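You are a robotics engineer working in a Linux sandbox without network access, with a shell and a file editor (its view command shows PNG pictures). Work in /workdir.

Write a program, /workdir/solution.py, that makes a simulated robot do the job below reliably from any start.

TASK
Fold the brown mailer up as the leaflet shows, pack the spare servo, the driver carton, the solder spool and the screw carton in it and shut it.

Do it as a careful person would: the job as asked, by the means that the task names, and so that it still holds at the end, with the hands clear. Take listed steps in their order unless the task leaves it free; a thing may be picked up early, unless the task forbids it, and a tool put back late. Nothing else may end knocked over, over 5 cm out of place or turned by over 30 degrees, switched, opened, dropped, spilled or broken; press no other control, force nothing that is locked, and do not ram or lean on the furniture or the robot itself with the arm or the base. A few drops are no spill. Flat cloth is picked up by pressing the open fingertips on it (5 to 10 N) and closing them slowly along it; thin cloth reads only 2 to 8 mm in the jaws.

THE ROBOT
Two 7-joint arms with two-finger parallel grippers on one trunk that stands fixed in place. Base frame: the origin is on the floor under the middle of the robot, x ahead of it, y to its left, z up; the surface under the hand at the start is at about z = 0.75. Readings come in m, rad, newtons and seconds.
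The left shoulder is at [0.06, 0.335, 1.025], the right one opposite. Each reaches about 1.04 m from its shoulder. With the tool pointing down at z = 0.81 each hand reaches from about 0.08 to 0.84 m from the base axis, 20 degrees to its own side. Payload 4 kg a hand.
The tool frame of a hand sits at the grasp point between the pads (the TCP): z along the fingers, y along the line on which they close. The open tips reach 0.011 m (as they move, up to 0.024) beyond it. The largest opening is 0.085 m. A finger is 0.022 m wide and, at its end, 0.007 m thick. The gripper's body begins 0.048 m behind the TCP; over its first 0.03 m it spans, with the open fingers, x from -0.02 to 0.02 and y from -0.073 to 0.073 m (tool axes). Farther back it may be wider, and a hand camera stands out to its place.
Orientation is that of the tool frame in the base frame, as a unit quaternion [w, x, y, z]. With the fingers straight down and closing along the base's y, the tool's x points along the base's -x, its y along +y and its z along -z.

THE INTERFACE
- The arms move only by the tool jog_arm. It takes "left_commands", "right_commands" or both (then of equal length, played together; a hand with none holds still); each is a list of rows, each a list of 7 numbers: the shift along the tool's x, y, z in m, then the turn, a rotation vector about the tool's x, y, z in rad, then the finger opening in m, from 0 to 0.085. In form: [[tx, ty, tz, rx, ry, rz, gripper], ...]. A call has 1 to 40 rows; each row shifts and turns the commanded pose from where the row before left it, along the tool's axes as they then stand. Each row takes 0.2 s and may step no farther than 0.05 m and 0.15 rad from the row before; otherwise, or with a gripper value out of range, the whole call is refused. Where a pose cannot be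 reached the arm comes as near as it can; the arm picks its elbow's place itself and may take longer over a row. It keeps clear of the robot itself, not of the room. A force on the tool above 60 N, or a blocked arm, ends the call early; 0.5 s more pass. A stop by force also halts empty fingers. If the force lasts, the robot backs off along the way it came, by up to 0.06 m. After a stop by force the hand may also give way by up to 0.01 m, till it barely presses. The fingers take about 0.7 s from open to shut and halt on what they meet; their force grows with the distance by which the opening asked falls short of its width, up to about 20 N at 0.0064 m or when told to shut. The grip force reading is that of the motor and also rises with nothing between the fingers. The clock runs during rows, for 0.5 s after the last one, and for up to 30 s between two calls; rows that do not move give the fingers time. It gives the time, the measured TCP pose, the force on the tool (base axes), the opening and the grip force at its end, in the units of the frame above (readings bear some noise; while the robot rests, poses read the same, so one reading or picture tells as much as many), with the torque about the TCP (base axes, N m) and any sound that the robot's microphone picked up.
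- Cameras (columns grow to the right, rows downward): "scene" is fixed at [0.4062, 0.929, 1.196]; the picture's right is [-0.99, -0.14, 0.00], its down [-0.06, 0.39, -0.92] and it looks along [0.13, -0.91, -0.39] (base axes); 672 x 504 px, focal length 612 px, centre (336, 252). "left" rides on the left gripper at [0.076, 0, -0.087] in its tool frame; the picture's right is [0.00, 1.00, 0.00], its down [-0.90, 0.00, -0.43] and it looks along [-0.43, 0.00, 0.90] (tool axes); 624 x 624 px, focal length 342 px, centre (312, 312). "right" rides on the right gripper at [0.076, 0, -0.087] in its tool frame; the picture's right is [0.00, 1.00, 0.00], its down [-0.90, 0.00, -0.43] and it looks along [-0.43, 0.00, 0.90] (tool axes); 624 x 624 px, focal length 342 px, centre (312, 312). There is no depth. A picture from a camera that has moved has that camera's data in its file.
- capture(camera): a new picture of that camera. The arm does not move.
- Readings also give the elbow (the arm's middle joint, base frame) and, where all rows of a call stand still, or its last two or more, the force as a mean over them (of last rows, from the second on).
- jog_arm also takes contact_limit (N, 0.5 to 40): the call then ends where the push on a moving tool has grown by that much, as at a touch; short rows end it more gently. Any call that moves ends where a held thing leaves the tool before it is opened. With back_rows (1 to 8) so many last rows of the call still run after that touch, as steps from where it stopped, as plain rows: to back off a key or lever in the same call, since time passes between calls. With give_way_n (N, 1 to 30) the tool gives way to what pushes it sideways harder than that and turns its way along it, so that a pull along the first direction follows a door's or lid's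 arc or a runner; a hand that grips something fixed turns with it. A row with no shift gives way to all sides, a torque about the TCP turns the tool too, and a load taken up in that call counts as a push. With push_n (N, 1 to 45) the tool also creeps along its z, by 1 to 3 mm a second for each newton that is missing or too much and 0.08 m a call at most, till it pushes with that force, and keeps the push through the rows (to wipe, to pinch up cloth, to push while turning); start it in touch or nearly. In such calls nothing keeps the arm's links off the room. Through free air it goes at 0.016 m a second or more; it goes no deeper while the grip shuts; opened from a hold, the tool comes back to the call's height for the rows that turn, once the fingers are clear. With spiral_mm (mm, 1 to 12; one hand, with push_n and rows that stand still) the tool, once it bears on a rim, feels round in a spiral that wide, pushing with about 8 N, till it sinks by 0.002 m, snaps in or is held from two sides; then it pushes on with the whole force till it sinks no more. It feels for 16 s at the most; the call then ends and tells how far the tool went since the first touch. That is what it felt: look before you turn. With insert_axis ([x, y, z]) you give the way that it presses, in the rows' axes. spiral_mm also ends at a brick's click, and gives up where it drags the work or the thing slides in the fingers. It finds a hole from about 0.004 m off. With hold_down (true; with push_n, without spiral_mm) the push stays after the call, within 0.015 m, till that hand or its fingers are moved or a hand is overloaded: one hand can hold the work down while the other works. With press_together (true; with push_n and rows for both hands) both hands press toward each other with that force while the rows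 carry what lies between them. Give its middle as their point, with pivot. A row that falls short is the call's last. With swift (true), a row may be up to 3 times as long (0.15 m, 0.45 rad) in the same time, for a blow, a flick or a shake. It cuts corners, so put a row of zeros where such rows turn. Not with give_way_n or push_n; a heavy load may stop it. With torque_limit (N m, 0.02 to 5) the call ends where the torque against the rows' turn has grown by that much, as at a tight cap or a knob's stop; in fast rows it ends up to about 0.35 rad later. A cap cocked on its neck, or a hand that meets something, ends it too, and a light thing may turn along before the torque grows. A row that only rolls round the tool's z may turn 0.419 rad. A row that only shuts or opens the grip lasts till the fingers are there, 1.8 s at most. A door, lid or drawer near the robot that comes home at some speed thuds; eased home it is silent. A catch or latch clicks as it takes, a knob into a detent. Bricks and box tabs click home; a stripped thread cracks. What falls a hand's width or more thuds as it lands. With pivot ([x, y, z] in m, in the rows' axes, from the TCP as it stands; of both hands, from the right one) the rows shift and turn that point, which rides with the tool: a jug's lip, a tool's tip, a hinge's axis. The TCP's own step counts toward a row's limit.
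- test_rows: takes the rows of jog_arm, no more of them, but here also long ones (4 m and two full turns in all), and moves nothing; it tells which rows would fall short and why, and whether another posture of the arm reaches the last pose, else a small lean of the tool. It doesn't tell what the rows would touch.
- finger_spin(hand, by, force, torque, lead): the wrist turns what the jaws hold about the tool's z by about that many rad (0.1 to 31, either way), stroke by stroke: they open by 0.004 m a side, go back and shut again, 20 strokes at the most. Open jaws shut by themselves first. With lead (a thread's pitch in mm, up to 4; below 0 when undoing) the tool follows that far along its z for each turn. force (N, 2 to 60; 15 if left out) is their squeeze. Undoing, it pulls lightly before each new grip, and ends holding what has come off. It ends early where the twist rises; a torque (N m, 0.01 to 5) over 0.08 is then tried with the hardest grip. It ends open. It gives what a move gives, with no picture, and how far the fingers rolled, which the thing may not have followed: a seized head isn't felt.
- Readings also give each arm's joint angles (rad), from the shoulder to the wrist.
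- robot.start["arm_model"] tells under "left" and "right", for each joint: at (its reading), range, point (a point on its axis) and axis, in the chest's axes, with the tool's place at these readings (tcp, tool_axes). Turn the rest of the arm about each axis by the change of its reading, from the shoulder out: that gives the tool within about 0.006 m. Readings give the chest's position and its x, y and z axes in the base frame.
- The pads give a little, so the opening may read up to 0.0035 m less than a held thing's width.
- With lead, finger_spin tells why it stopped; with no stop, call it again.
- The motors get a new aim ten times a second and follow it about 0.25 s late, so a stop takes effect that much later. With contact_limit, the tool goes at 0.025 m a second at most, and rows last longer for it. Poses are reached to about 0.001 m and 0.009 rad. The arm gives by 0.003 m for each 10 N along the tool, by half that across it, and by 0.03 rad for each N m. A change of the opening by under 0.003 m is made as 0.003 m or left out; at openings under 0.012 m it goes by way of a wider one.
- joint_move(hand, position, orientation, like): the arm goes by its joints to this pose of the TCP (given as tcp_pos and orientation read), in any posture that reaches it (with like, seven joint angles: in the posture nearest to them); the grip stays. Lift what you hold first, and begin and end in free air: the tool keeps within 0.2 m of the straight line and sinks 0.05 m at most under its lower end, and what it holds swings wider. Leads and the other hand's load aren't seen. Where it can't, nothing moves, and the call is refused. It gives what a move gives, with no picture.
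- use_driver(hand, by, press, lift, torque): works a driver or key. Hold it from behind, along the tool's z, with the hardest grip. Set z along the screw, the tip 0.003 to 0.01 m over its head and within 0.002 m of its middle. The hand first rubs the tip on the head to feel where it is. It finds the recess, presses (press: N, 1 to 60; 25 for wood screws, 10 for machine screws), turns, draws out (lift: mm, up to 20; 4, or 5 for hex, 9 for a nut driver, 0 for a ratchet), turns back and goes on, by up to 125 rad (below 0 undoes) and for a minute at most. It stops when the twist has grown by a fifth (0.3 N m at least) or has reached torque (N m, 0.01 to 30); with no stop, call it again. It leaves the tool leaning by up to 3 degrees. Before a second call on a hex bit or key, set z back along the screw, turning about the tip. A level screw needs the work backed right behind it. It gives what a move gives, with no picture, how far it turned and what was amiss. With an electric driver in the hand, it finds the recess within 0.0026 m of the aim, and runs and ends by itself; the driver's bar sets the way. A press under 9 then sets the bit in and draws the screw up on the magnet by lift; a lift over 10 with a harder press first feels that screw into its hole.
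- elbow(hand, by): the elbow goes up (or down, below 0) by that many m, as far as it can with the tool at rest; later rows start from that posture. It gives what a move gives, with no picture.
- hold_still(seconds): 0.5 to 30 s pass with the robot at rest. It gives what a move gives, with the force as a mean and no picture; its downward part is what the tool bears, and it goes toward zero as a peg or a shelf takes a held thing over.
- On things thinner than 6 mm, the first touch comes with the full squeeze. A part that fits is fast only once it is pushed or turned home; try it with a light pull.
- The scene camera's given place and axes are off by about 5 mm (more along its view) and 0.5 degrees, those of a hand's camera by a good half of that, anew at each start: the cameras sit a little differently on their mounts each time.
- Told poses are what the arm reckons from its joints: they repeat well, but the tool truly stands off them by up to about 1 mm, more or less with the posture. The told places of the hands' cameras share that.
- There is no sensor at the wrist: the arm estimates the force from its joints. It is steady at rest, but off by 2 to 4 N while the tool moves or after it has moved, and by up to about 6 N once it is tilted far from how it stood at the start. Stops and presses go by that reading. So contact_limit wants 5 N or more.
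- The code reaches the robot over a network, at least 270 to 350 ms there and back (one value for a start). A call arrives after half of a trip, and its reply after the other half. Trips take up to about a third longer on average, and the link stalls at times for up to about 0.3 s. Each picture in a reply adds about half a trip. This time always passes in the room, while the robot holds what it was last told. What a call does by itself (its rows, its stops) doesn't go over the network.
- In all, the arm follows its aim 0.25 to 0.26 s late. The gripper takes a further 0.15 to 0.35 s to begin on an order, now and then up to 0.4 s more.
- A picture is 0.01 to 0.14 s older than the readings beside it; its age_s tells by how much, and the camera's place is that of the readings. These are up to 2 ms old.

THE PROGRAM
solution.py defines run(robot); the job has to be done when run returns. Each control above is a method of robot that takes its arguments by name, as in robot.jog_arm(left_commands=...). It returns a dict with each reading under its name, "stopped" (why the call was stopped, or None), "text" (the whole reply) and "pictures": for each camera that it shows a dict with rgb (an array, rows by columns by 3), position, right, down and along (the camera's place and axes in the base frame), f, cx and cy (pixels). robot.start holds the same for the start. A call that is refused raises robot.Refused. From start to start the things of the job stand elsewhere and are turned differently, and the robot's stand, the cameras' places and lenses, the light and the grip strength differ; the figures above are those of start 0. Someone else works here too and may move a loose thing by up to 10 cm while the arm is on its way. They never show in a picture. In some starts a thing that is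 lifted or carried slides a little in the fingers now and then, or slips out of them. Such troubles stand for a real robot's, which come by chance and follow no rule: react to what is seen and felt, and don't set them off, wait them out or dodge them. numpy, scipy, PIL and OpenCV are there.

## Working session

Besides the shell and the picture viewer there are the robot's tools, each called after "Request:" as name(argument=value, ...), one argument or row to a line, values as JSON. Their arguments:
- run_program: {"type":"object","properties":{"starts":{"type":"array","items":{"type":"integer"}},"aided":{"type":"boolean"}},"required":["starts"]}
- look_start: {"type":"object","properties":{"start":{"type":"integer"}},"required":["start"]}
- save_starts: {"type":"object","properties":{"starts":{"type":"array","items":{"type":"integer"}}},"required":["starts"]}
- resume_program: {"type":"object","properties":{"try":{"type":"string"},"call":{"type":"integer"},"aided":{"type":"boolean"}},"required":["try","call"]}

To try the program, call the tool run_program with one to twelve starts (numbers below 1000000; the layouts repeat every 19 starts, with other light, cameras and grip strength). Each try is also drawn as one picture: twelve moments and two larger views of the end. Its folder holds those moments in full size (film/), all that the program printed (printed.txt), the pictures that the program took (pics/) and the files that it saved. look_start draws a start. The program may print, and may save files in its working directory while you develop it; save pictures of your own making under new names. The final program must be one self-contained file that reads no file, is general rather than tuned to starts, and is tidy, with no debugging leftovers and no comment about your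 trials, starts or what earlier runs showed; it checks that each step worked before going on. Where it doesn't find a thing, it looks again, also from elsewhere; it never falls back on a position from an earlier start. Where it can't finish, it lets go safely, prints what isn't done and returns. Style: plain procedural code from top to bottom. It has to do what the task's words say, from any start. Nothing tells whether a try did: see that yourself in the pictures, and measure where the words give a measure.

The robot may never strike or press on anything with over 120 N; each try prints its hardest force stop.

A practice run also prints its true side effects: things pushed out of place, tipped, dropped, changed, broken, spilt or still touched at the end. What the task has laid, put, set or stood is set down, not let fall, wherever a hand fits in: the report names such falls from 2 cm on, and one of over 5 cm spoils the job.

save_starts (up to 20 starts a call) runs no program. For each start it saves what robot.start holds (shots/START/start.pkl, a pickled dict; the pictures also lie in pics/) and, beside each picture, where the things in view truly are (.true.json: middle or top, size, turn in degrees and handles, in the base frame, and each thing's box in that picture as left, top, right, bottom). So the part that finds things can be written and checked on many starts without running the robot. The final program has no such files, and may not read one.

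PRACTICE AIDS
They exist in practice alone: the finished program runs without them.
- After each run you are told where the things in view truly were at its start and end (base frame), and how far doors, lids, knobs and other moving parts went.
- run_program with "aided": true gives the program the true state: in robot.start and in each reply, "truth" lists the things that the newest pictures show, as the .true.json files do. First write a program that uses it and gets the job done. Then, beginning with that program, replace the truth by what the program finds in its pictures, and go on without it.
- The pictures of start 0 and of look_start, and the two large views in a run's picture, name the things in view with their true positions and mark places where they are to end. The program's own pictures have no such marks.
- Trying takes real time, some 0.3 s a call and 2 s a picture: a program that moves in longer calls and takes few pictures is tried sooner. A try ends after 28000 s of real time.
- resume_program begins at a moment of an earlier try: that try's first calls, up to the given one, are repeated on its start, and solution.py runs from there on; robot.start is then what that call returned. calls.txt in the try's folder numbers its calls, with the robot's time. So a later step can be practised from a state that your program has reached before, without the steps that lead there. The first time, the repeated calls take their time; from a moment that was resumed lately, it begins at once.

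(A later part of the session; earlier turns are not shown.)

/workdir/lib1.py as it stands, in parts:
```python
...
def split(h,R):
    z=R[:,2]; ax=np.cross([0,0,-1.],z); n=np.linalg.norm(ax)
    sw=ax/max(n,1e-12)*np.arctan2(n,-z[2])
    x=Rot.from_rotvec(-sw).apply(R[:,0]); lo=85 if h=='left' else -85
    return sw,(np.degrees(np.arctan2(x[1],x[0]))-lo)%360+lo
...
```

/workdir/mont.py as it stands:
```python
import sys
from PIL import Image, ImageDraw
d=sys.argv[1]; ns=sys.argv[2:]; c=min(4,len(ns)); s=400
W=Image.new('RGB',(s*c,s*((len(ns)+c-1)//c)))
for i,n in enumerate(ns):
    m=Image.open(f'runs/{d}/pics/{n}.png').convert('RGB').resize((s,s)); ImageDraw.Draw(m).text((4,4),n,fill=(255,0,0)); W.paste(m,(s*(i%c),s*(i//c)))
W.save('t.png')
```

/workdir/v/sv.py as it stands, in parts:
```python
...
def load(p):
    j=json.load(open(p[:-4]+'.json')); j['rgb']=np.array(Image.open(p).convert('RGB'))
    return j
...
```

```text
truly, parts that move: brown mailer right outer wall turns from 90 (shut) to 0 (open) degrees: -0 at the start, -0 to 90.4 on the way, 89.5 at the end; brown mailer right wall top turns from 90 (shut) to 0 (open) degrees: 0 at the start, -0.5 to 99.4 on the way, 93.4 at the end; brown mailer right back ear turns from 90 (shut) to 0 (open) degrees: 0 at the start, -48.9 to 148.1 on the way, 89.5 at the end; brown mailer right inner wall turns from 90 (shut) to 0 (open) degrees: 0 at the start, 0 to 108.4 on the way, 85.9 at the end; brown mailer right front ear turns from 90 (shut) to 0 (open) degrees: -0 at the start, -20.9 to 151.2 on the way, 89.5 at the end; brown mailer back wall turns from 90 (shut) to 0 (open) degrees: -0 at the start, -0 to 153.4 on the way, 91.1 at the end; brown mailer front wall turns from 90 (shut) to 0 (open) degrees: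 0 at the start, 0 to 143.8 on the way, 89.3 at the end; brown mailer left front ear turns from 90 (shut) to 0 (open) degrees: -0 at the start, -20.9 to 155.8 on the way, 89.5 at the end
The mailer is folded, packed and shut.

start 115: the program ran to its end; ended at 872 s after 392 calls; force stops 0; side effects: none; picture: runs/082_start115/film.png
truly, at the start (base frame, m): brown mailer middle [0.367, 0.246, 0.751], turned -114.0 degrees; spare servo middle [0.368, -0.221, 0.766], turned 168.0 degrees; brown mailer inside top [0.371, 0.245, 0.753], turned -114.0 degrees; driver carton middle [0.286, -0.205, 0.764], turned 168.0 degrees; solder spool middle [0.386, -0.133, 0.765], turned 168.0 degrees; screw carton middle [0.304, -0.116, 0.764], turned 168.0 degrees; picking board middle [0.336, -0.169, 0.753], turned 168.0 degrees; brown mailer back wall middle [0.443, 0.212, 0.751], turned to -0.0 degrees (shut 90.0, open 0.0); brown mailer right back ear middle [0.399, 0.118, 0.751], turned to 0.0 degrees (shut 90.0, open 0.0); brown mailer lid middle [0.517, 0.178, 0.751], turned to -0.0 degrees (shut 90.0, open 0.0); brown mailer right outer wall middle [0.321, 0.144, 0.751], turned to -0.0 degrees (shut 90.0, open 0.0); brown mailer left back ear middle [0.484, 0.307, 0.751], turned to 0.0 degrees (shut 90.0, open 0.0); brown mailer right lid wing middle [0.479, 0.093, 0.751], turned to 0.0 degrees (shut 90.0, open 0.0); brown mailer right wall top middle [0.307, 0.114, 0.751], turned to 0.0 degrees (shut 90.0, open 0.0); brown mailer front wall middle [0.292, 0.28, 0.751], turned to 0.0 degrees (shut 90.0, open 0.0); brown mailer left outer wall middle [0.413, 0.349, 0.751], turned to -0.0 degrees (shut 90.0, open 0.0)
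truly, at the end (base frame, m): brown mailer right wall top middle [0.379, 0.091, 0.809], turned to 94.0 degrees (shut 90.0, open 0.0); brown mailer left wall top middle [0.377, 0.251, 0.809], turned to 92.6 degrees (shut 90.0, open 0.0); brown mailer right front ear middle [0.348, 0.09, 0.779], turned to 89.5 degrees (shut 90.0, open 0.0); brown mailer right outer wall middle [0.379, 0.087, 0.781], turned to 89.5 degrees (shut 90.0, open 0.0); brown mailer left front ear middle [0.346, 0.251, 0.779], turned to 89.5 degrees (shut 90.0, open 0.0); brown mailer left outer wall middle [0.377, 0.254, 0.781], turned to 89.5 degrees (shut 90.0, open 0.0); brown mailer right inner wall middle [0.379, 0.095, 0.781], turned to 85.3 degrees (shut 90.0, open 0.0); brown mailer right lid wing middle [0.379, 0.102, 0.786], turned to 98.2 degrees (shut 90.0, open 0.0); brown mailer left inner wall middle [0.377, 0.247, 0.781], turned to 86.7 degrees (shut 90.0, open 0.0); brown mailer left lid wing middle [0.378, 0.24, 0.786], turned to 98.3 degrees (shut 90.0, open 0.0); brown mailer lid middle [0.378, 0.171, 0.807], turned to 91.3 degrees (shut 90.0, open 0.0); picking board middle [0.336, -0.169, 0.753], turned 168.0 degrees; brown mailer front wall middle [0.323, 0.17, 0.78], turned to 89.2 degrees (shut 90.0, open 0.0); brown mailer tuck flap middle [0.326, 0.17, 0.779], turned to 88.3 degrees (shut 90.0, open 0.0); brown mailer back wall middle [0.431, 0.172, 0.781], turned to 91.2 degrees (shut 90.0, open 0.0); mailer leaflet middle [0.751, 0.224, 0.883], turned -99.0 degrees
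truly, parts that move: brown mailer back wall turns from 90 (shut) to 0 (open) degrees: -0 at the start, -0 to 154.9 on the way, 91.2 at the end; brown mailer right back ear turns from 90 (shut) to 0 (open) degrees: 0 at the start, -54.4 to 147.6 on the way, 89.5 at the end; brown mailer lid turns from 90 (shut) to 0 (open) degrees: -0 at the start, -41.2 to 91.3 on the way, 91.3 at the end; brown mailer right outer wall turns from 90 (shut) to 0 (open) degrees: -0 at the start, -0 to 90.4 on the way, 89.5 at the end; brown mailer left back ear turns from 90 (shut) to 0 (open) degrees: 0 at the start, -54.4 to 147.2 on the way, 89.5 at the end; brown mailer right lid wing turns from 90 (shut) to 0 (open) degrees: 0 at the start, 0 to 172 on the way, 98.2 at the end; brown mailer right wall top turns from 90 (shut) to 0 (open) degrees: 0 at the start, -0.5 to 99.4 on the way, 94 at the end; brown mailer front wall turns from 90 (shut) to 0 (open) degrees: 0 at the start, 0 to 142.9 on the way, 89.2 at the end
The mailer is folded, packed and shut.

start 116: the program ran to its end; ended at 820 s after 368 calls; force stops 0; side effects: none; picture: runs/082_start116/film.png
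truly, at the start (base frame, m): brown mailer middle [0.436, 0.207, 0.751], turned -159.0 degrees; spare servo middle [0.308, -0.164, 0.766], turned 70.0 degrees; brown mailer inside top [0.437, 0.203, 0.753], turned -159.0 degrees; driver carton middle [0.337, -0.085, 0.764], turned 70.0 degrees; solder spool middle [0.393, -0.195, 0.765], turned 70.0 degrees; screw carton middle [0.422, -0.116, 0.764], turned 70.0 degrees; picking board middle [0.365, -0.14, 0.753], turned 70.0 degrees; brown mailer back wall middle [0.466, 0.129, 0.751], turned to -0.0 degrees (shut 90.0, open 0.0); brown mailer right outer wall middle [0.331, 0.167, 0.751], turned to -0.0 degrees (shut 90.0, open 0.0); brown mailer front wall middle [0.407, 0.284, 0.751], turned to 0.0 degrees (shut 90.0, open 0.0); brown mailer right back ear middle [0.368, 0.094, 0.751], turned to 0.0 degrees (shut 90.0, open 0.0); brown mailer right front ear middle [0.31, 0.246, 0.751], turned to -0.0 degrees (shut 90.0, open 0.0); brown mailer right wall top middle [0.301, 0.155, 0.751], turned to 0.0 degrees (shut 90.0, open 0.0); brown mailer left outer wall middle [0.541, 0.247, 0.751], turned to -0.0 degrees (shut 90.0, open 0.0); brown mailer left back ear middle [0.562, 0.168, 0.751], turned to 0.0 degrees (shut 90.0, open 0.0); brown mailer tuck flap middle [0.523, -0.019, 0.751], turned to -0.0 degrees (shut 90.0, open 0.0)
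truly, at the end (base frame, m): brown mailer right wall top middle [0.381, 0.09, 0.809], turned to 92.6 degrees (shut 90.0, open 0.0); brown mailer left wall top middle [0.379, 0.25, 0.81], turned to 89.9 degrees (shut 90.0, open 0.0); brown mailer right front ear middle [0.35, 0.089, 0.779], turned to 89.5 degrees (shut 90.0, open 0.0); brown mailer right outer wall middle [0.381, 0.086, 0.781], turned to 89.5 degrees (shut 90.0, open 0.0); brown mailer left front ear middle [0.348, 0.25, 0.779], turned to 89.5 degrees (shut 90.0, open 0.0); brown mailer left outer wall middle [0.379, 0.253, 0.781], turned to 89.5 degrees (shut 90.0, open 0.0); brown mailer right inner wall middle [0.381, 0.093, 0.781], turned to 86.7 degrees (shut 90.0, open 0.0); brown mailer right lid wing middle [0.381, 0.101, 0.786], turned to 98.4 degrees (shut 90.0, open 0.0); brown mailer left inner wall middle [0.379, 0.246, 0.781], turned to 89.4 degrees (shut 90.0, open 0.0); brown mailer left lid wing middle [0.38, 0.239, 0.786], turned to 98.2 degrees (shut 90.0, open 0.0); picking board middle [0.365, -0.14, 0.753], turned 70.0 degrees; brown mailer lid middle [0.38, 0.17, 0.807], turned to 91.3 degrees (shut 90.0, open 0.0); brown mailer front wall middle [0.326, 0.169, 0.78], turned to 89.2 degrees (shut 90.0, open 0.0); brown mailer tuck flap middle [0.329, 0.169, 0.779], turned to 88.3 degrees (shut 90.0, open 0.0); brown mailer back wall middle [0.433, 0.17, 0.781], turned to 91.2 degrees (shut 90.0, open 0.0)
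truly, parts that move: brown mailer back wall turns from 90 (shut) to 0 (open) degrees: -0 at the start, -0 to 154.1 on the way, 91.2 at the end; brown mailer right outer wall turns from 90 (shut) to 0 (open) degrees: -0 at the start, -0 to 90.4 on the way, 89.5 at the end; brown mailer front wall turns from 90 (shut) to 0 (open) degrees: 0 at the start, 0 to 144.6 on the way, 89.2 at the end; brown mailer right back ear turns from 90 (shut) to 0 (open) degrees: 0 at the start, -51.6 to 148.5 on the way, 89.5 at the end; brown mailer right front ear turns from 90 (shut) to 0 (open) degrees: -0 at the start, -23.1 to 152.6 on the way, 89.5 at the end; brown mailer right wall top turns from 90 (shut) to 0 (open) degrees: 0 at the start, -0.6 to 99.4 on the way, 92.6 at the end; brown mailer left outer wall turns from 90 (shut) to 0 (open) degrees: -0 at the start, -0 to 90.5 on the way, 89.5 at the end; brown mailer left back ear turns from 90 (shut) to 0 (open) degrees: 0 at the start, -51.6 to 147.2 on the way, 89.5 at the end
The mailer is folded, packed and shut.

start 117: the program ran to its end; ended at 870 s after 390 calls; force stops 0; side effects: none; picture: runs/082_start117/film.png
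truly, at the start (base frame, m): brown mailer middle [0.432, 0.143, 0.751], turned -132.0 degrees; spare servo middle [0.328, -0.287, 0.766], turned 86.0 degrees; brown mailer inside top [0.435, 0.14, 0.753], turned -132.0 degrees; driver carton middle [0.334, -0.204, 0.764], turned 86.0 degrees; solder spool middle [0.418, -0.293, 0.765], turned 86.0 degrees; screw carton middle [0.423, -0.21, 0.764], turned 86.0 degrees; brown mailer back wall middle [0.495, 0.087, 0.751], turned to -0.0 degrees (shut 90.0, open 0.0); brown mailer front wall middle [0.371, 0.198, 0.751], turned to 0.0 degrees (shut 90.0, open 0.0); picking board middle [0.376, -0.249, 0.753], turned 86.0 degrees; brown mailer right outer wall middle [0.358, 0.059, 0.751], turned to -0.0 degrees (shut 90.0, open 0.0); brown mailer right back ear middle [0.425, 0.011, 0.751], turned to 0.0 degrees (shut 90.0, open 0.0); brown mailer left outer wall middle [0.507, 0.227, 0.751], turned to -0.0 degrees (shut 90.0, open 0.0); brown mailer left back ear middle [0.562, 0.166, 0.751], turned to 0.0 degrees (shut 90.0, open 0.0); brown mailer right front ear middle [0.303, 0.12, 0.751], turned to -0.0 degrees (shut 90.0, open 0.0); brown mailer right wall top middle [0.336, 0.034, 0.751], turned to 0.0 degrees (shut 90.0, open 0.0); brown mailer left front ear middle [0.44, 0.274, 0.751], turned to -0.0 degrees (shut 90.0, open 0.0)
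truly, at the end (base frame, m): brown mailer right wall top middle [0.379, 0.094, 0.81], turned to 90.1 degrees (shut 90.0, open 0.0); brown mailer left wall top middle [0.376, 0.254, 0.809], turned to 92.0 degrees (shut 90.0, open 0.0); brown mailer right outer wall middle [0.379, 0.09, 0.781], turned to 89.5 degrees (shut 90.0, open 0.0); brown mailer left front ear middle [0.345, 0.253, 0.779], turned to 89.5 degrees (shut 90.0, open 0.0); brown mailer left outer wall middle [0.376, 0.257, 0.781], turned to 89.5 degrees (shut 90.0, open 0.0); brown mailer right inner wall middle [0.379, 0.097, 0.781], turned to 89.2 degrees (shut 90.0, open 0.0); brown mailer right lid wing middle [0.38, 0.105, 0.786], turned to 97.9 degrees (shut 90.0, open 0.0); brown mailer left inner wall middle [0.376, 0.25, 0.781], turned to 87.2 degrees (shut 90.0, open 0.0); brown mailer left lid wing middle [0.377, 0.243, 0.786], turned to 98.5 degrees (shut 90.0, open 0.0); brown mailer lid middle [0.378, 0.174, 0.807], turned to 91.3 degrees (shut 90.0, open 0.0); brown mailer front wall middle [0.323, 0.173, 0.78], turned to 89.2 degrees (shut 90.0, open 0.0); brown mailer tuck flap middle [0.326, 0.173, 0.779], turned to 88.3 degrees (shut 90.0, open 0.0); brown mailer back wall middle [0.431, 0.175, 0.781], turned to 91.2 degrees (shut 90.0, open 0.0); picking board middle [0.376, -0.248, 0.753], turned 86.0 degrees
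truly, parts that move: brown mailer back wall turns from 90 (shut) to 0 (open) degrees: -0 at the start, -0 to 155.3 on the way, 91.2 at the end; brown mailer front wall turns from 90 (shut) to 0 (open) degrees: 0 at the start, 0 to 143.6 on the way, 89.2 at the end; brown mailer right outer wall turns from 90 (shut) to 0 (open) degrees: -0 at the start, -0 to 90.5 on the way, 89.5 at the end; brown mailer right back ear turns from 90 (shut) to 0 (open) degrees: 0 at the start, -55.7 to 146.6 on the way, 89.6 at the end; brown mailer left outer wall turns from 90 (shut) to 0 (open) degrees: -0 at the start, -0 to 90.5 on the way, 89.5 at the end; brown mailer left back ear turns from 90 (shut) to 0 (open) degrees: 0 at the start, -55.7 to 148.1 on the way, 89.5 at the end; brown mailer right front ear turns from 90 (shut) to 0 (open) degrees: -0 at the start, -20.2 to 151.8 on the way, 89.5 at the end; brown mailer right wall top turns from 90 (shut) to 0 (open) degrees: 0 at the start, -0.5 to 99.4 on the way, 90.1 at the end
The mailer is folded, packed and shut.

start 118: the program ran to its end; ended at 855 s after 395 calls; force stops 0; side effects: none; picture: runs/082_start118/film.png
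truly, at the start (base frame, m): brown mailer middle [0.403, 0.151, 0.751], turned -27.0 degrees; spare servo middle [0.276, -0.123, 0.766], turned 18.0 degrees; brown mailer inside top [0.405, 0.154, 0.753], turned -27.0 degrees; driver carton middle [0.356, -0.097, 0.764], turned 18.0 degrees; solder spool middle [0.303, -0.208, 0.765], turned 18.0 degrees; screw carton middle [0.383, -0.183, 0.764], turned 18.0 degrees; orange t-shirt middle [0.615, -0.414, 0.789], its own corners (two of the hem, then the upper outer ends) [[0.62, -0.333, 0.756], [0.638, -0.409, 0.755], [0.517, -0.43, 0.755], [0.688, -0.353, 0.757]], the middle of its top edge [0.562, -0.506, 0.756], 17% lying open; shirt tub middle [0.605, -0.405, 0.79], turned 180.0 degrees; brown mailer back wall middle [0.441, 0.224, 0.751], turned to -0.0 degrees (shut 90.0, open 0.0); brown mailer right outer wall middle [0.503, 0.099, 0.751], turned to -0.0 degrees (shut 90.0, open 0.0); brown mailer right back ear middle [0.533, 0.176, 0.751], turned to 0.0 degrees (shut 90.0, open 0.0); brown mailer front wall middle [0.365, 0.077, 0.751], turned to 0.0 degrees (shut 90.0, open 0.0); picking board middle [0.329, -0.153, 0.753], turned 18.0 degrees; brown mailer right wall top middle [0.532, 0.084, 0.751], turned to 0.0 degrees (shut 90.0, open 0.0); brown mailer right front ear middle [0.458, 0.03, 0.751], turned to -0.0 degrees (shut 90.0, open 0.0); brown mailer left outer wall middle [0.303, 0.202, 0.751], turned to -0.0 degrees (shut 90.0, open 0.0)
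truly, at the end (base frame, m): brown mailer right wall top middle [0.382, 0.091, 0.809], turned to 90.8 degrees (shut 90.0, open 0.0); brown mailer left wall top middle [0.379, 0.251, 0.809], turned to 92.3 degrees (shut 90.0, open 0.0); brown mailer right front ear middle [0.351, 0.09, 0.779], turned to 89.5 degrees (shut 90.0, open 0.0); brown mailer right outer wall middle [0.382, 0.088, 0.781], turned to 89.5 degrees (shut 90.0, open 0.0); brown mailer left front ear middle [0.348, 0.251, 0.779], turned to 89.5 degrees (shut 90.0, open 0.0); brown mailer left outer wall middle [0.379, 0.255, 0.781], turned to 89.5 degrees (shut 90.0, open 0.0); brown mailer right inner wall middle [0.382, 0.095, 0.781], turned to 88.5 degrees (shut 90.0, open 0.0); brown mailer right lid wing middle [0.383, 0.102, 0.786], turned to 98.1 degrees (shut 90.0, open 0.0); brown mailer left inner wall middle [0.379, 0.248, 0.781], turned to 86.9 degrees (shut 90.0, open 0.0); brown mailer left lid wing middle [0.38, 0.24, 0.786], turned to 98.0 degrees (shut 90.0, open 0.0); brown mailer lid middle [0.381, 0.171, 0.807], turned to 91.4 degrees (shut 90.0, open 0.0); picking board middle [0.329, -0.153, 0.753], turned 17.0 degrees; brown mailer front wall middle [0.326, 0.17, 0.78], turned to 89.2 degrees (shut 90.0, open 0.0); brown mailer tuck flap middle [0.329, 0.17, 0.779], turned to 88.2 degrees (shut 90.0, open 0.0); brown mailer back wall middle [0.434, 0.172, 0.781], turned to 91.2 degrees (shut 90.0, open 0.0); mailer leaflet middle [0.759, 0.108, 0.883], turned -92.0 degrees
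truly, parts that move: brown mailer back wall turns from 90 (shut) to 0 (open) degrees: -0 at the start, -0 to 154.4 on the way, 91.2 at the end; brown mailer right outer wall turns from 90 (shut) to 0 (open) degrees: -0 at the start, -0 to 90.5 on the way, 89.5 at the end; brown mailer right back ear turns from 90 (shut) to 0 (open) degrees: 0 at the start, -52.6 to 144.8 on the way, 89.5 at the end; brown mailer front wall turns from 90 (shut) to 0 (open) degrees: 0 at the start, 0 to 143.1 on the way, 89.2 at the end; brown mailer right wall top turns from 90 (shut) to 0 (open) degrees: 0 at the start, -0.6 to 99.4 on the way, 90.8 at the end; brown mailer right front ear turns from 90 (shut) to 0 (open) degrees: -0 at the start, -18.9 to 149.8 on the way, 89.5 at the end; brown mailer left outer wall turns from 90 (shut) to 0 (open) degrees: -0 at the start, -0.1 to 90.4 on the way, 89.5 at the end; brown mailer left back ear turns from 90 (shut) to 0 (open) degrees: 0 at the start, -52.6 to 149.4 on the way, 89.5 at the end
The mailer is folded, packed and shut.

start 122: the program ran to its end; ended at 842 s after 365 calls; force stops 0; side effects: none; picture: runs/082_start122/film.png
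truly, at the start (base frame, m): brown mailer middle [0.403, 0.184, 0.751], turned -50.0 degrees; spare servo middle [0.431, -0.074, 0.766], turned -90.0 degrees; brown mailer inside top [0.406, 0.186, 0.753], turned -50.0 degrees; driver carton middle [0.432, -0.158, 0.764], turned -90.0 degrees; solder spool middle [0.341, -0.075, 0.765], turned -90.0 degrees; screw carton middle [0.342, -0.159, 0.764], turned -90.0 degrees; picking board middle [0.387, -0.117, 0.753], turned -90.0 degrees; brown mailer back wall middle [0.467, 0.237, 0.751], turned to -0.0 degrees (shut 90.0, open 0.0); brown mailer right outer wall middle [0.475, 0.097, 0.751], turned to -0.0 degrees (shut 90.0, open 0.0); brown mailer front wall middle [0.34, 0.131, 0.751], turned to 0.0 degrees (shut 90.0, open 0.0); brown mailer right back ear middle [0.532, 0.156, 0.751], turned to 0.0 degrees (shut 90.0, open 0.0); brown mailer right front ear middle [0.407, 0.052, 0.751], turned to -0.0 degrees (shut 90.0, open 0.0); brown mailer right wall top middle [0.496, 0.072, 0.751], turned to 0.0 degrees (shut 90.0, open 0.0); brown mailer left outer wall middle [0.332, 0.27, 0.751], turned to -0.0 degrees (shut 90.0, open 0.0); brown mailer left back ear middle [0.4, 0.316, 0.751], turned to 0.0 degrees (shut 90.0, open 0.0); brown mailer lid middle [0.53, 0.289, 0.751], turned to -0.0 degrees (shut 90.0, open 0.0)
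truly, at the end (base frame, m): brown mailer right wall top middle [0.379, 0.091, 0.81], turned to 87.7 degrees (shut 90.0, open 0.0); brown mailer left wall top middle [0.377, 0.252, 0.809], turned to 92.4 degrees (shut 90.0, open 0.0); brown mailer left front ear middle [0.346, 0.251, 0.779], turned to 89.5 degrees (shut 90.0, open 0.0); brown mailer right front ear middle [0.348, 0.091, 0.779], turned to 89.5 degrees (shut 90.0, open 0.0); brown mailer left outer wall middle [0.377, 0.255, 0.781], turned to 89.5 degrees (shut 90.0, open 0.0); brown mailer right outer wall middle [0.379, 0.088, 0.781], turned to 89.5 degrees (shut 90.0, open 0.0); brown mailer right inner wall middle [0.379, 0.095, 0.781], turned to 91.6 degrees (shut 90.0, open 0.0); brown mailer right lid wing middle [0.379, 0.102, 0.786], turned to 96.2 degrees (shut 90.0, open 0.0); brown mailer left inner wall middle [0.377, 0.248, 0.781], turned to 86.9 degrees (shut 90.0, open 0.0); brown mailer left lid wing middle [0.378, 0.241, 0.786], turned to 96.2 degrees (shut 90.0, open 0.0); picking board middle [0.387, -0.117, 0.753], turned -90.0 degrees; brown mailer lid middle [0.378, 0.172, 0.807], turned to 91.3 degrees (shut 90.0, open 0.0); brown mailer front wall middle [0.323, 0.171, 0.78], turned to 89.2 degrees (shut 90.0, open 0.0); brown mailer tuck flap middle [0.326, 0.171, 0.779], turned to 88.3 degrees (shut 90.0, open 0.0); brown mailer back wall middle [0.431, 0.172, 0.781], turned to 91.2 degrees (shut 90.0, open 0.0)
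truly, parts that move: brown mailer back wall turns from 90 (shut) to 0 (open) degrees: -0 at the start, -0 to 154.1 on the way, 91.2 at the end; brown mailer right outer wall turns from 90 (shut) to 0 (open) degrees: -0 at the start, -0.5 to 90.5 on the way, 89.5 at the end; brown mailer front wall turns from 90 (shut) to 0 (open) degrees: 0 at the start, 0 to 145.3 on the way, 89.2 at the end; brown mailer right back ear turns from 90 (shut) to 0 (open) degrees: 0 at the start, -51.5 to 146.6 on the way, 89.5 at the end; brown mailer right front ear turns from 90 (shut) to 0 (open) degrees: -0 at the start, -25 to 151.1 on the way, 89.5 at the end; brown mailer right wall top turns from 90 (shut) to 0 (open) degrees: 0 at the start, -0.5 to 99.2 on the way, 87.7 at the end; brown mailer left outer wall turns from 90 (shut) to 0 (open) degrees: -0 at the start, -0 to 90.4 on the way, 89.5 at the end; brown mailer left back ear turns from 90 (shut) to 0 (open) degrees: 0 at the start, -51.5 to 148.9 on the way, 89.5 at the end
The mailer is folded, packed and shut.

start 124: the program ran to its end; ended at 896 s after 395 calls; force stops 0; side effects: none; picture: runs/082_start124/film.png
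truly, at the start (base frame, m): brown mailer middle [0.33, 0.033, 0.751], turned -115.0 degrees; spare servo middle [0.267, -0.248, 0.766], turned 23.0 degrees; brown mailer inside top [0.333, 0.031, 0.753], turned -115.0 degrees; driver carton middle [0.344, -0.215, 0.764], turned 23.0 degrees; solder spool middle [0.302, -0.331, 0.765], turned 23.0 degrees; screw carton middle [0.379, -0.298, 0.764], turned 23.0 degrees; brown mailer back wall middle [0.405, -0.003, 0.751], turned to -0.0 degrees (shut 90.0, open 0.0); brown mailer right back ear middle [0.359, -0.096, 0.751], turned to 0.0 degrees (shut 90.0, open 0.0); brown mailer right outer wall middle [0.282, -0.069, 0.751], turned to -0.0 degrees (shut 90.0, open 0.0); brown mailer lid middle [0.479, -0.038, 0.751], turned to -0.0 degrees (shut 90.0, open 0.0); brown mailer right lid wing middle [0.439, -0.122, 0.751], turned to 0.0 degrees (shut 90.0, open 0.0); brown mailer right wall top middle [0.268, -0.098, 0.751], turned to 0.0 degrees (shut 90.0, open 0.0); brown mailer left back ear middle [0.448, 0.091, 0.751], turned to 0.0 degrees (shut 90.0, open 0.0); brown mailer right inner wall middle [0.254, -0.127, 0.751], turned to 0.0 degrees (shut 90.0, open 0.0); brown mailer front wall middle [0.255, 0.068, 0.751], turned to 0.0 degrees (shut 90.0, open 0.0); brown mailer right front ear middle [0.212, -0.026, 0.751], turned to -0.0 degrees (shut 90.0, open 0.0)
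truly, at the end (base frame, m): brown mailer right wall top middle [0.381, 0.089, 0.809], turned to 92.1 degrees (shut 90.0, open 0.0); brown mailer left wall top middle [0.379, 0.249, 0.809], turned to 91.7 degrees (shut 90.0, open 0.0); brown mailer right front ear middle [0.351, 0.089, 0.779], turned to 89.5 degrees (shut 90.0, open 0.0); brown mailer right outer wall middle [0.381, 0.086, 0.781], turned to 89.5 degrees (shut 90.0, open 0.0); brown mailer right inner wall middle [0.381, 0.093, 0.781], turned to 87.2 degrees (shut 90.0, open 0.0); brown mailer left front ear middle [0.348, 0.249, 0.779], turned to 89.5 degrees (shut 90.0, open 0.0); brown mailer right lid wing middle [0.382, 0.1, 0.786], turned to 98.2 degrees (shut 90.0, open 0.0); brown mailer left outer wall middle [0.379, 0.253, 0.781], turned to 89.5 degrees (shut 90.0, open 0.0); brown mailer left inner wall middle [0.379, 0.246, 0.781], turned to 87.6 degrees (shut 90.0, open 0.0); brown mailer left lid wing middle [0.38, 0.238, 0.786], turned to 98.3 degrees (shut 90.0, open 0.0); brown mailer lid middle [0.381, 0.169, 0.807], turned to 91.3 degrees (shut 90.0, open 0.0); brown mailer front wall middle [0.326, 0.168, 0.78], turned to 89.2 degrees (shut 90.0, open 0.0); brown mailer tuck flap middle [0.329, 0.168, 0.779], turned to 88.2 degrees (shut 90.0, open 0.0); brown mailer back wall middle [0.434, 0.17, 0.781], turned to 91.2 degrees (shut 90.0, open 0.0); picking board middle [0.323, -0.273, 0.753], turned 23.0 degrees; mailer leaflet middle [0.748, 0.024, 0.883], turned -88.0 degrees
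truly, parts that move: brown mailer back wall turns from 90 (shut) to 0 (open) degrees: -0 at the start, -0.1 to 155.2 on the way, 91.2 at the end; brown mailer right back ear turns from 90 (shut) to 0 (open) degrees: 0 at the start, -55.3 to 148.8 on the way, 89.5 at the end; brown mailer right outer wall turns from 90 (shut) to 0 (open) degrees: -0 at the start, -0.1 to 90.5 on the way, 89.5 at the end; brown mailer lid turns from 90 (shut) to 0 (open) degrees: -0 at the start, -41.1 to 91.3 on the way, 91.3 at the end; brown mailer right lid wing turns from 90 (shut) to 0 (open) degrees: 0 at the start, 0 to 172 on the way, 98.2 at the end; brown mailer right wall top turns from 90 (shut) to 0 (open) degrees: 0 at the start, -0.6 to 99.4 on the way, 92.1 at the end; brown mailer left back ear turns from 90 (shut) to 0 (open) degrees: 0 at the start, -55.3 to 146.5 on the way, 89.5 at the end; brown mailer right inner wall turns from 90 (shut) to 0 (open) degrees: 0 at the start, 0 to 107.5 on the way, 87.2 at the end
The mailer is folded, packed and shut.

start 127: the program ran to its end; ended at 1074 s after 492 calls; force stops 1, the hardest at 60 N; side effects: none; picture: runs/082_start127/film.png
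truly, at the start (base frame, m): brown mailer middle [0.35, 0.163, 0.751], turned 28.0 degrees; spare servo middle [0.285, -0.27, 0.766], turned 95.0 degrees; brown mailer inside top [0.348, 0.167, 0.753], turned 28.0 degrees; driver carton middle [0.278, -0.187, 0.764], turned 95.0 degrees; solder spool middle [0.374, -0.263, 0.765], turned 95.0 degrees; screw carton middle [0.368, -0.179, 0.764], turned 95.0 degrees; brown mailer right front ear middle [0.479, 0.139, 0.751], turned to -0.0 degrees (shut 90.0, open 0.0); brown mailer right wall top middle [0.478, 0.231, 0.751], turned to 0.0 degrees (shut 90.0, open 0.0); brown mailer right inner wall middle [0.506, 0.246, 0.751], turned to 0.0 degrees (shut 90.0, open 0.0); brown mailer right outer wall middle [0.449, 0.216, 0.751], turned to -0.0 degrees (shut 90.0, open 0.0); brown mailer front wall middle [0.388, 0.09, 0.751], turned to 0.0 degrees (shut 90.0, open 0.0); picking board middle [0.326, -0.225, 0.753], turned 95.0 degrees; brown mailer right back ear middle [0.403, 0.284, 0.751], turned to 0.0 degrees (shut 90.0, open 0.0); mailer leaflet middle [0.757, 0.031, 0.883], turned -80.0 degrees; orange t-shirt middle [0.615, -0.464, 0.789], its own corners (two of the hem, then the upper outer ends) [[0.62, -0.383, 0.756], [0.638, -0.459, 0.755], [0.517, -0.48, 0.755], [0.688, -0.403, 0.757]], the middle of its top edge [0.563, -0.556, 0.756], 17% lying open; shirt tub middle [0.605, -0.455, 0.79], turned -180.0 degrees
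truly, at the end (base frame, m): brown mailer middle [0.376, 0.172, 0.751], turned -89.0 degrees; brown mailer right wall top middle [0.378, 0.091, 0.81], turned to 86.3 degrees (shut 90.0, open 0.0); brown mailer left wall top middle [0.375, 0.252, 0.81], turned to 89.8 degrees (shut 90.0, open 0.0); brown mailer right front ear middle [0.347, 0.091, 0.779], turned to 89.5 degrees (shut 90.0, open 0.0); brown mailer left front ear middle [0.344, 0.251, 0.779], turned to 89.5 degrees (shut 90.0, open 0.0); brown mailer right outer wall middle [0.378, 0.088, 0.781], turned to 89.5 degrees (shut 90.0, open 0.0); brown mailer left outer wall middle [0.375, 0.255, 0.781], turned to 89.5 degrees (shut 90.0, open 0.0); brown mailer right inner wall middle [0.378, 0.095, 0.781], turned to 93.0 degrees (shut 90.0, open 0.0); brown mailer right lid wing middle [0.378, 0.103, 0.786], turned to 97.9 degrees (shut 90.0, open 0.0); brown mailer left inner wall middle [0.375, 0.248, 0.781], turned to 89.5 degrees (shut 90.0, open 0.0); brown mailer left lid wing middle [0.376, 0.241, 0.786], turned to 98.4 degrees (shut 90.0, open 0.0); brown mailer lid middle [0.377, 0.172, 0.807], turned to 91.3 degrees (shut 90.0, open 0.0); brown mailer front wall middle [0.322, 0.171, 0.78], turned to 89.2 degrees (shut 90.0, open 0.0); brown mailer tuck flap middle [0.325, 0.171, 0.779], turned to 88.3 degrees (shut 90.0, open 0.0); brown mailer back wall middle [0.43, 0.173, 0.781], turned to 91.3 degrees (shut 90.0, open 0.0); picking board middle [0.326, -0.225, 0.753], turned 95.0 degrees
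truly, parts that move: brown mailer right front ear turns from 90 (shut) to 0 (open) degrees: -0 at the start, -22.9 to 150.9 on the way, 89.5 at the end; brown mailer right wall top turns from 90 (shut) to 0 (open) degrees: 0 at the start, -0.6 to 98.9 on the way, 86.3 at the end; brown mailer right inner wall turns from 90 (shut) to 0 (open) degrees: 0 at the start, 0 to 108.4 on the way, 93 at the end; brown mailer right outer wall turns from 90 (shut) to 0 (open) degrees: -0 at the start, -0.1 to 90.5 on the way, 89.5 at the end; brown mailer front wall turns from 90 (shut) to 0 (open) degrees: 0 at the start, 0 to 144.5 on the way, 89.2 at the end; brown mailer right back ear turns from 90 (shut) to 0 (open) degrees: 0 at the start, -55.6 to 149 on the way, 89.5 at the end; brown mailer left front ear turns from 90 (shut) to 0 (open) degrees: -0 at the start, -22.9 to 151.5 on the way, 89.5 at the end; brown mailer back wall turns from 90 (shut) to 0 (open) degrees: -0 at the start, -0 to 155.3 on the way, 91.3 at the end
While trying to slide it to where there is room: a move was stopped: stopped in row 3 (left hand): the force on the tool passed its limit at 60 N (the readings are from after the stop); the commanded pose is now the measured one
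While trying to lock the right side wall and fold the right wing: the finger did not get under a side wall
The mailer is folded, packed and shut.
```

```bash
cd /workdir; cat > chk.py <<'E'
import sys,glob,re,json
from PIL import Image, ImageDraw
ds=sorted(glob.glob(f'runs/{sys.argv[1]}_start*'),key=lambda d:int(d.split('start')[1]))
W=Image.new('RGB',(1600,640*((len(ds)+4)//5)))
for i,d in enumerate(ds):
    r=sorted(glob.glob(d+'/pics/*_right.png')); l=sorted(glob.glob(d+'/pics/*_left.png'))
    for k,(f,box) in enumerate(((r[-3],(140,90,480,430)),(r[-1],(120,60,500,440)))):
        m=Image.open(f).convert('RGB').crop(box).resize((320,320)); ImageDraw.Draw(m).text((4,4),d.split('_')[1]+' '+f.split('/')[-1],fill=(255,0,0))
        W.paste(m,(320*(i%5),640*(i//5)+320*k))
W.save('t.png')
E
python3 chk.py 082; sed -n '25,75p' runs/082_start127/calls.txt | tr '\n' ';' | cut -c1-1200; cat runs/082_start127/printed.txt
```

```text
25 51.5 s jog_arm;26 53.1 s jog_arm;27 54.2 s jog_arm;28 57.9 s jog_arm;29 59.4 s jog_arm;30 61.4 s jog_arm;31 62.8 s jog_arm;32 63.1 s capture;33 63.8 s capture;34 65.5 s jog_arm;35 67.0 s jog_arm;36 68.4 s jog_arm;37 72.5 s jog_arm;38 74.3 s jog_arm;39 77.7 s jog_arm;40 78.0 s capture;41 78.6 s capture;42 81.7 s jog_arm;43 82.0 s capture;44 82.5 s capture;45 84.4 s jog_arm;46 85.9 s jog_arm;47 87.7 s jog_arm;48 89.3 s jog_arm;49 91.6 s jog_arm;50 94.8 s joint_move;51 97.3 s joint_move;52 99.1 s jog_arm;53 101.1 s jog_arm;54 101.5 s capture;55 102.0 s capture;56 106.2 s jog_arm;57 106.5 s capture;58 107.1 s capture;59 108.9 s jog_arm;60 110.3 s jog_arm;61 111.8 s jog_arm;62 116.4 s jog_arm;63 118.3 s jog_arm;64 121.2 s jog_arm;65 121.5 s capture;66 122.0 s capture;67 129.0 s jog_arm;68 131.5 s jog_arm;69 131.8 s capture;70 132.4 s capture;71 135.3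 s jog_arm;72 136.9 s jog_arm;73 138.4 s jog_arm;74 139.6 s jog_arm;75 141.3 s jog_arm;
While trying to slide it to where there is room: a move was stopped: stopped in row 3 (left hand): the force on the tool passed its limit at 60 N (the readings are from after the stop); the commanded pose is now the measured one
While trying to lock the right side wall and fold the right wing: the finger did not get under a side wall
The mailer is folded, packed and shut.
```

View /workdir/t.png

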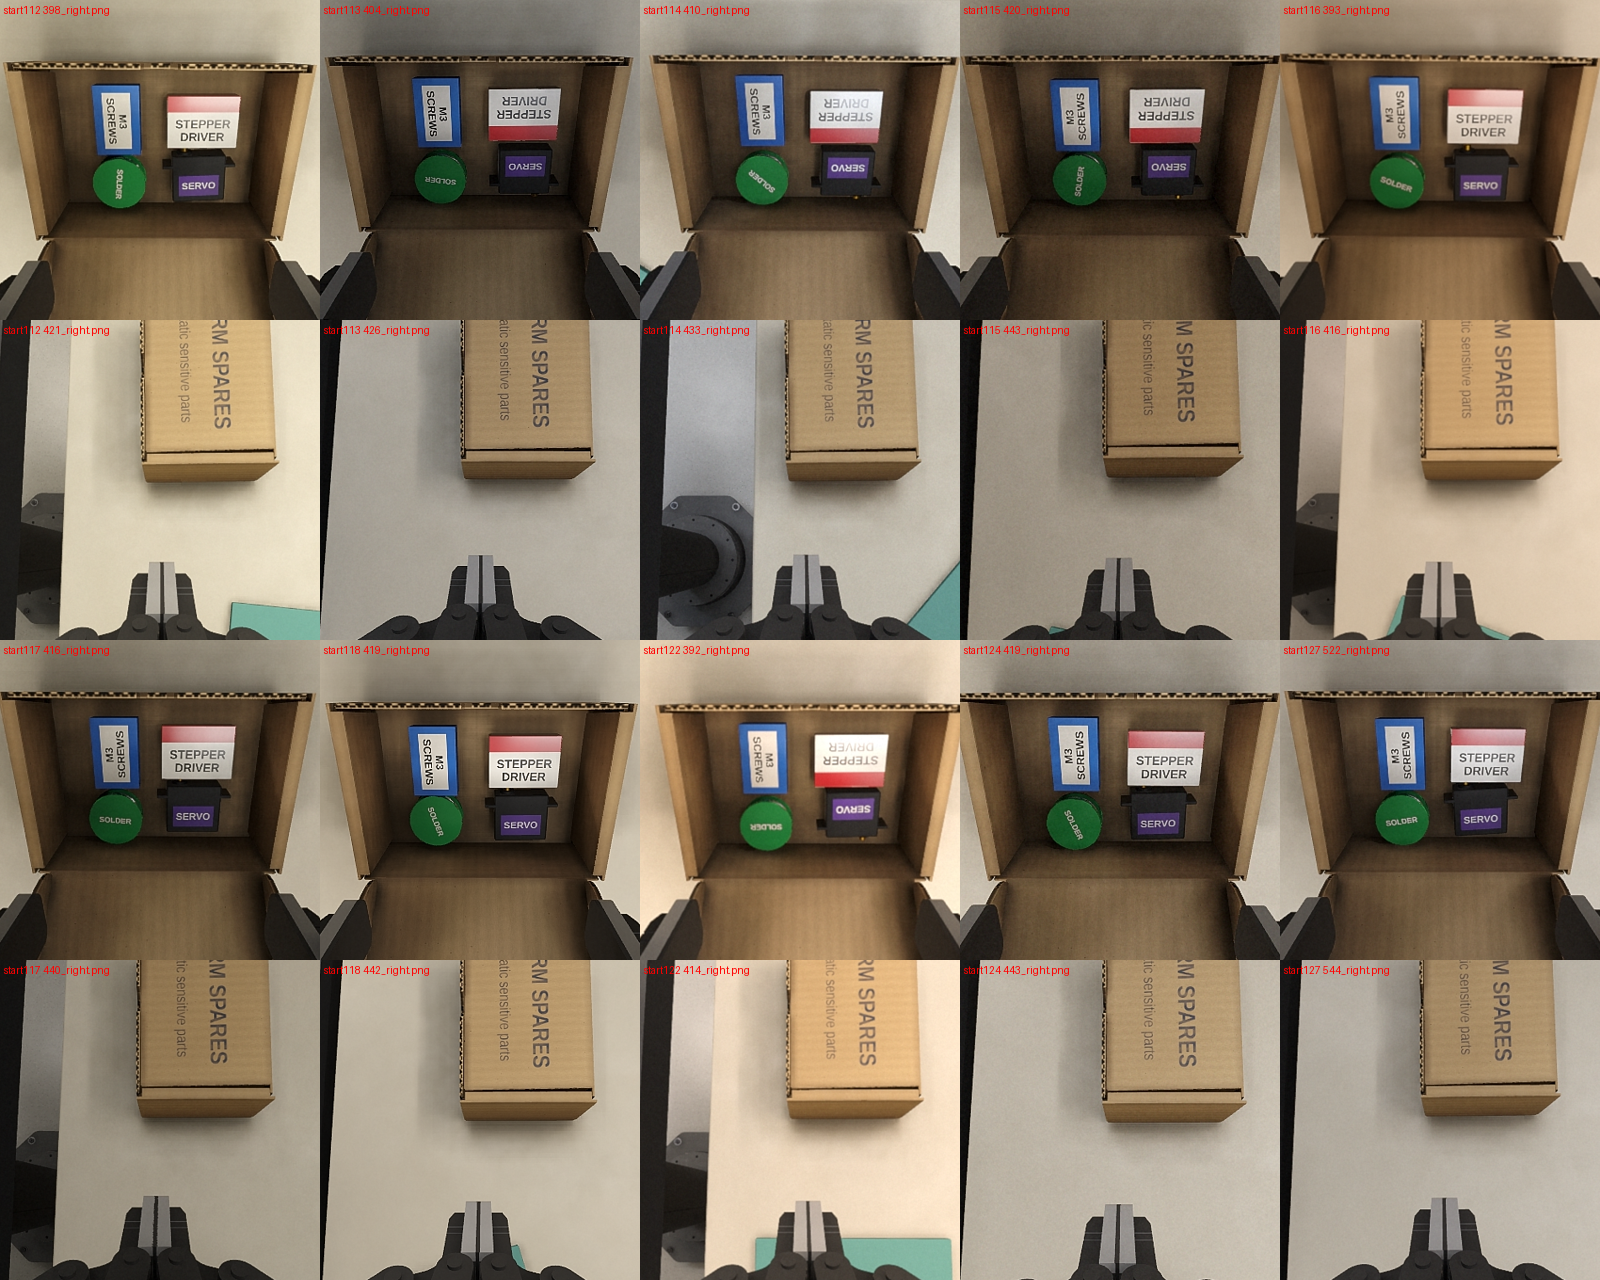

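```bash
cd /workdir && ls runs/082_start127/pics/*.png | xargs -n1 basename | head -34 | tr '\n' ' '; ls runs/082_start127 runs/082_start127/film; grep -n "force stop\|passed its limit" -r runs/0[5-7]*/log.txt runs/0[5-7]*/printed.txt | cut -c1-150 | tail -12
```

```text
000_left.png 000_right.png 000_scene.png 005_left.png 006_right.png 010_left.png 013_left.png 015_left.png 021_right.png 025_right.png 029_right.png 040_left.png 042_right.png 051_left.png 052_right.png 055_left.png 056_right.png 069_left.png 070_right.png 072_left.png 074_right.png 082_left.png 083_right.png 087_left.png 088_right.png 108_left.png 109_right.png 133_left.png 134_right.png 156_left.png 157_right.png 160_left.png 161_right.png 166_left.png runs/082_start127:
calls.txt
film
film.png
pics
printed.txt
solution.py

runs/082_start127/film:
00_0s.png
01_44s.png
02_68s.png
03_107s.png
04_181s.png
05_237s.png
06_356s.png
07_442s.png
08_610s.png
09_840s.png
10_935s.png
11_1074s.png
runs/054_start4/log.txt:99:TROUBLE 325 <run_path>.Trouble: a move was stopped: stopped in row 17 (left hand): the force on the tool passed its limit a
runs/068_start28/log.txt:11:   !!385 stopped in row 11 (left hand): the force on the tool passed its limit at 66 N (the readings are from after the st
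runs/068_start28/log.txt:12:TROUBLE 385 <run_path>.Trouble: a move was stopped: stopped in row 11 (left hand): the force on the tool passed its limit 
runs/069_start24/log.txt:9:   !!54 stopped in row 4 (left hand): the force on the tool passed its limit at 60 N (the readings are from after the stop)
runs/069_start24/log.txt:10:TROUBLE 54 <run_path>.Trouble: a move was stopped: stopped in row 4 (left hand): the force on the tool passed its limit at
runs/051_start13/printed.txt:1:FAIL a move was stopped: stopped in row 2 (left hand): the force on the tool passed its limit at 60 N (the readings are
runs/053_start12/printed.txt:1:FAIL a move was stopped: stopped in row 3 (left hand): the force on the tool passed its limit at 60 N (the readings are
runs/053_start14/printed.txt:1:FAIL a move was stopped: stopped in row 3 (left hand): the force on the tool passed its limit at 60 N (the readings are
runs/054_start3/printed.txt:1:While trying to shut the lid: a move was stopped: stopped in row 3 (left hand): the force on the tool passed its limit a
runs/054_start4/printed.txt:1:While trying to shut the lid: a move was stopped: stopped in row 17 (left hand): the force on the tool passed its limit 
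runs/068_start28/printed.txt:1:While trying to shut the lid: a move was stopped: stopped in row 11 (left hand): the force on the tool passed its limit
runs/069_start24/printed.txt:1:While trying to fold up the front wall: a move was stopped: stopped in row 4 (left hand): the force on the tool passed xargs: basename: terminated by signal 13
```

```bash
cd /workdir && python3 mont.py 082_start127 051_left 052_right 055_left 056_right 069_left 070_right 072_left 074_right; python3 - <<'E'
import json
for n in ('055_left','056_right','072_left','074_right'):
    j=json.load(open(f'runs/082_start127/pics/{n}.json')); print(n,{k:j[k] for k in j if k in('position',)})
E
head -12 runs/069_start24/log.txt | cut -c1-260
```

```text
055_left {'position': [0.2095, 0.267, 0.9103]}
056_right {'position': [0.4444, 0.0307, 0.9103]}
072_left {'position': [0.2109, 0.2686, 0.9105]}
074_right {'position': [0.4451, 0.0309, 0.911]}
#0 find the flat mailer call 0 t=0
 edge 237.0 err 0.4,-1.0,0.9 | 
#1 slide it to where there is room call 27 t=53
 look@32 q0.83 (390,251,-92)  err 0.2,-0.4,0.3 | 
 look@40 q0.93 (371,205,-90)  err 0.4,-0.9,0.3 | 
#2 fold up the front wall call 40 t=73
 look@44 q0.97 (371,206,-90)  err -0.9,-0.7,0.3 | 
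  press left [-1.3  5.7 28.6] [-0.4 21.5  7.9]
   !!54 stopped in row 4 (left hand): the force on the tool passed its limit at 60 N (the readings are from after the stop)
TROUBLE 54 <run_path>.Trouble: a move was stopped: stopped in row 4 (left hand): the force on the tool passed its limit at 60 N (th
 peek trouble err -1.9,-3.7,-0.7 |  l:[-0.5 22.4  8.7] F[ 0.9 -0.   3.1] g85.3 r:[  24.9 -120.9    0.3] F[1.9 1.9 2.5] g0.0
 look@61 q0.93 (375,204,-89) FW~6 err -0.1,-0.1,0.2 | 
```

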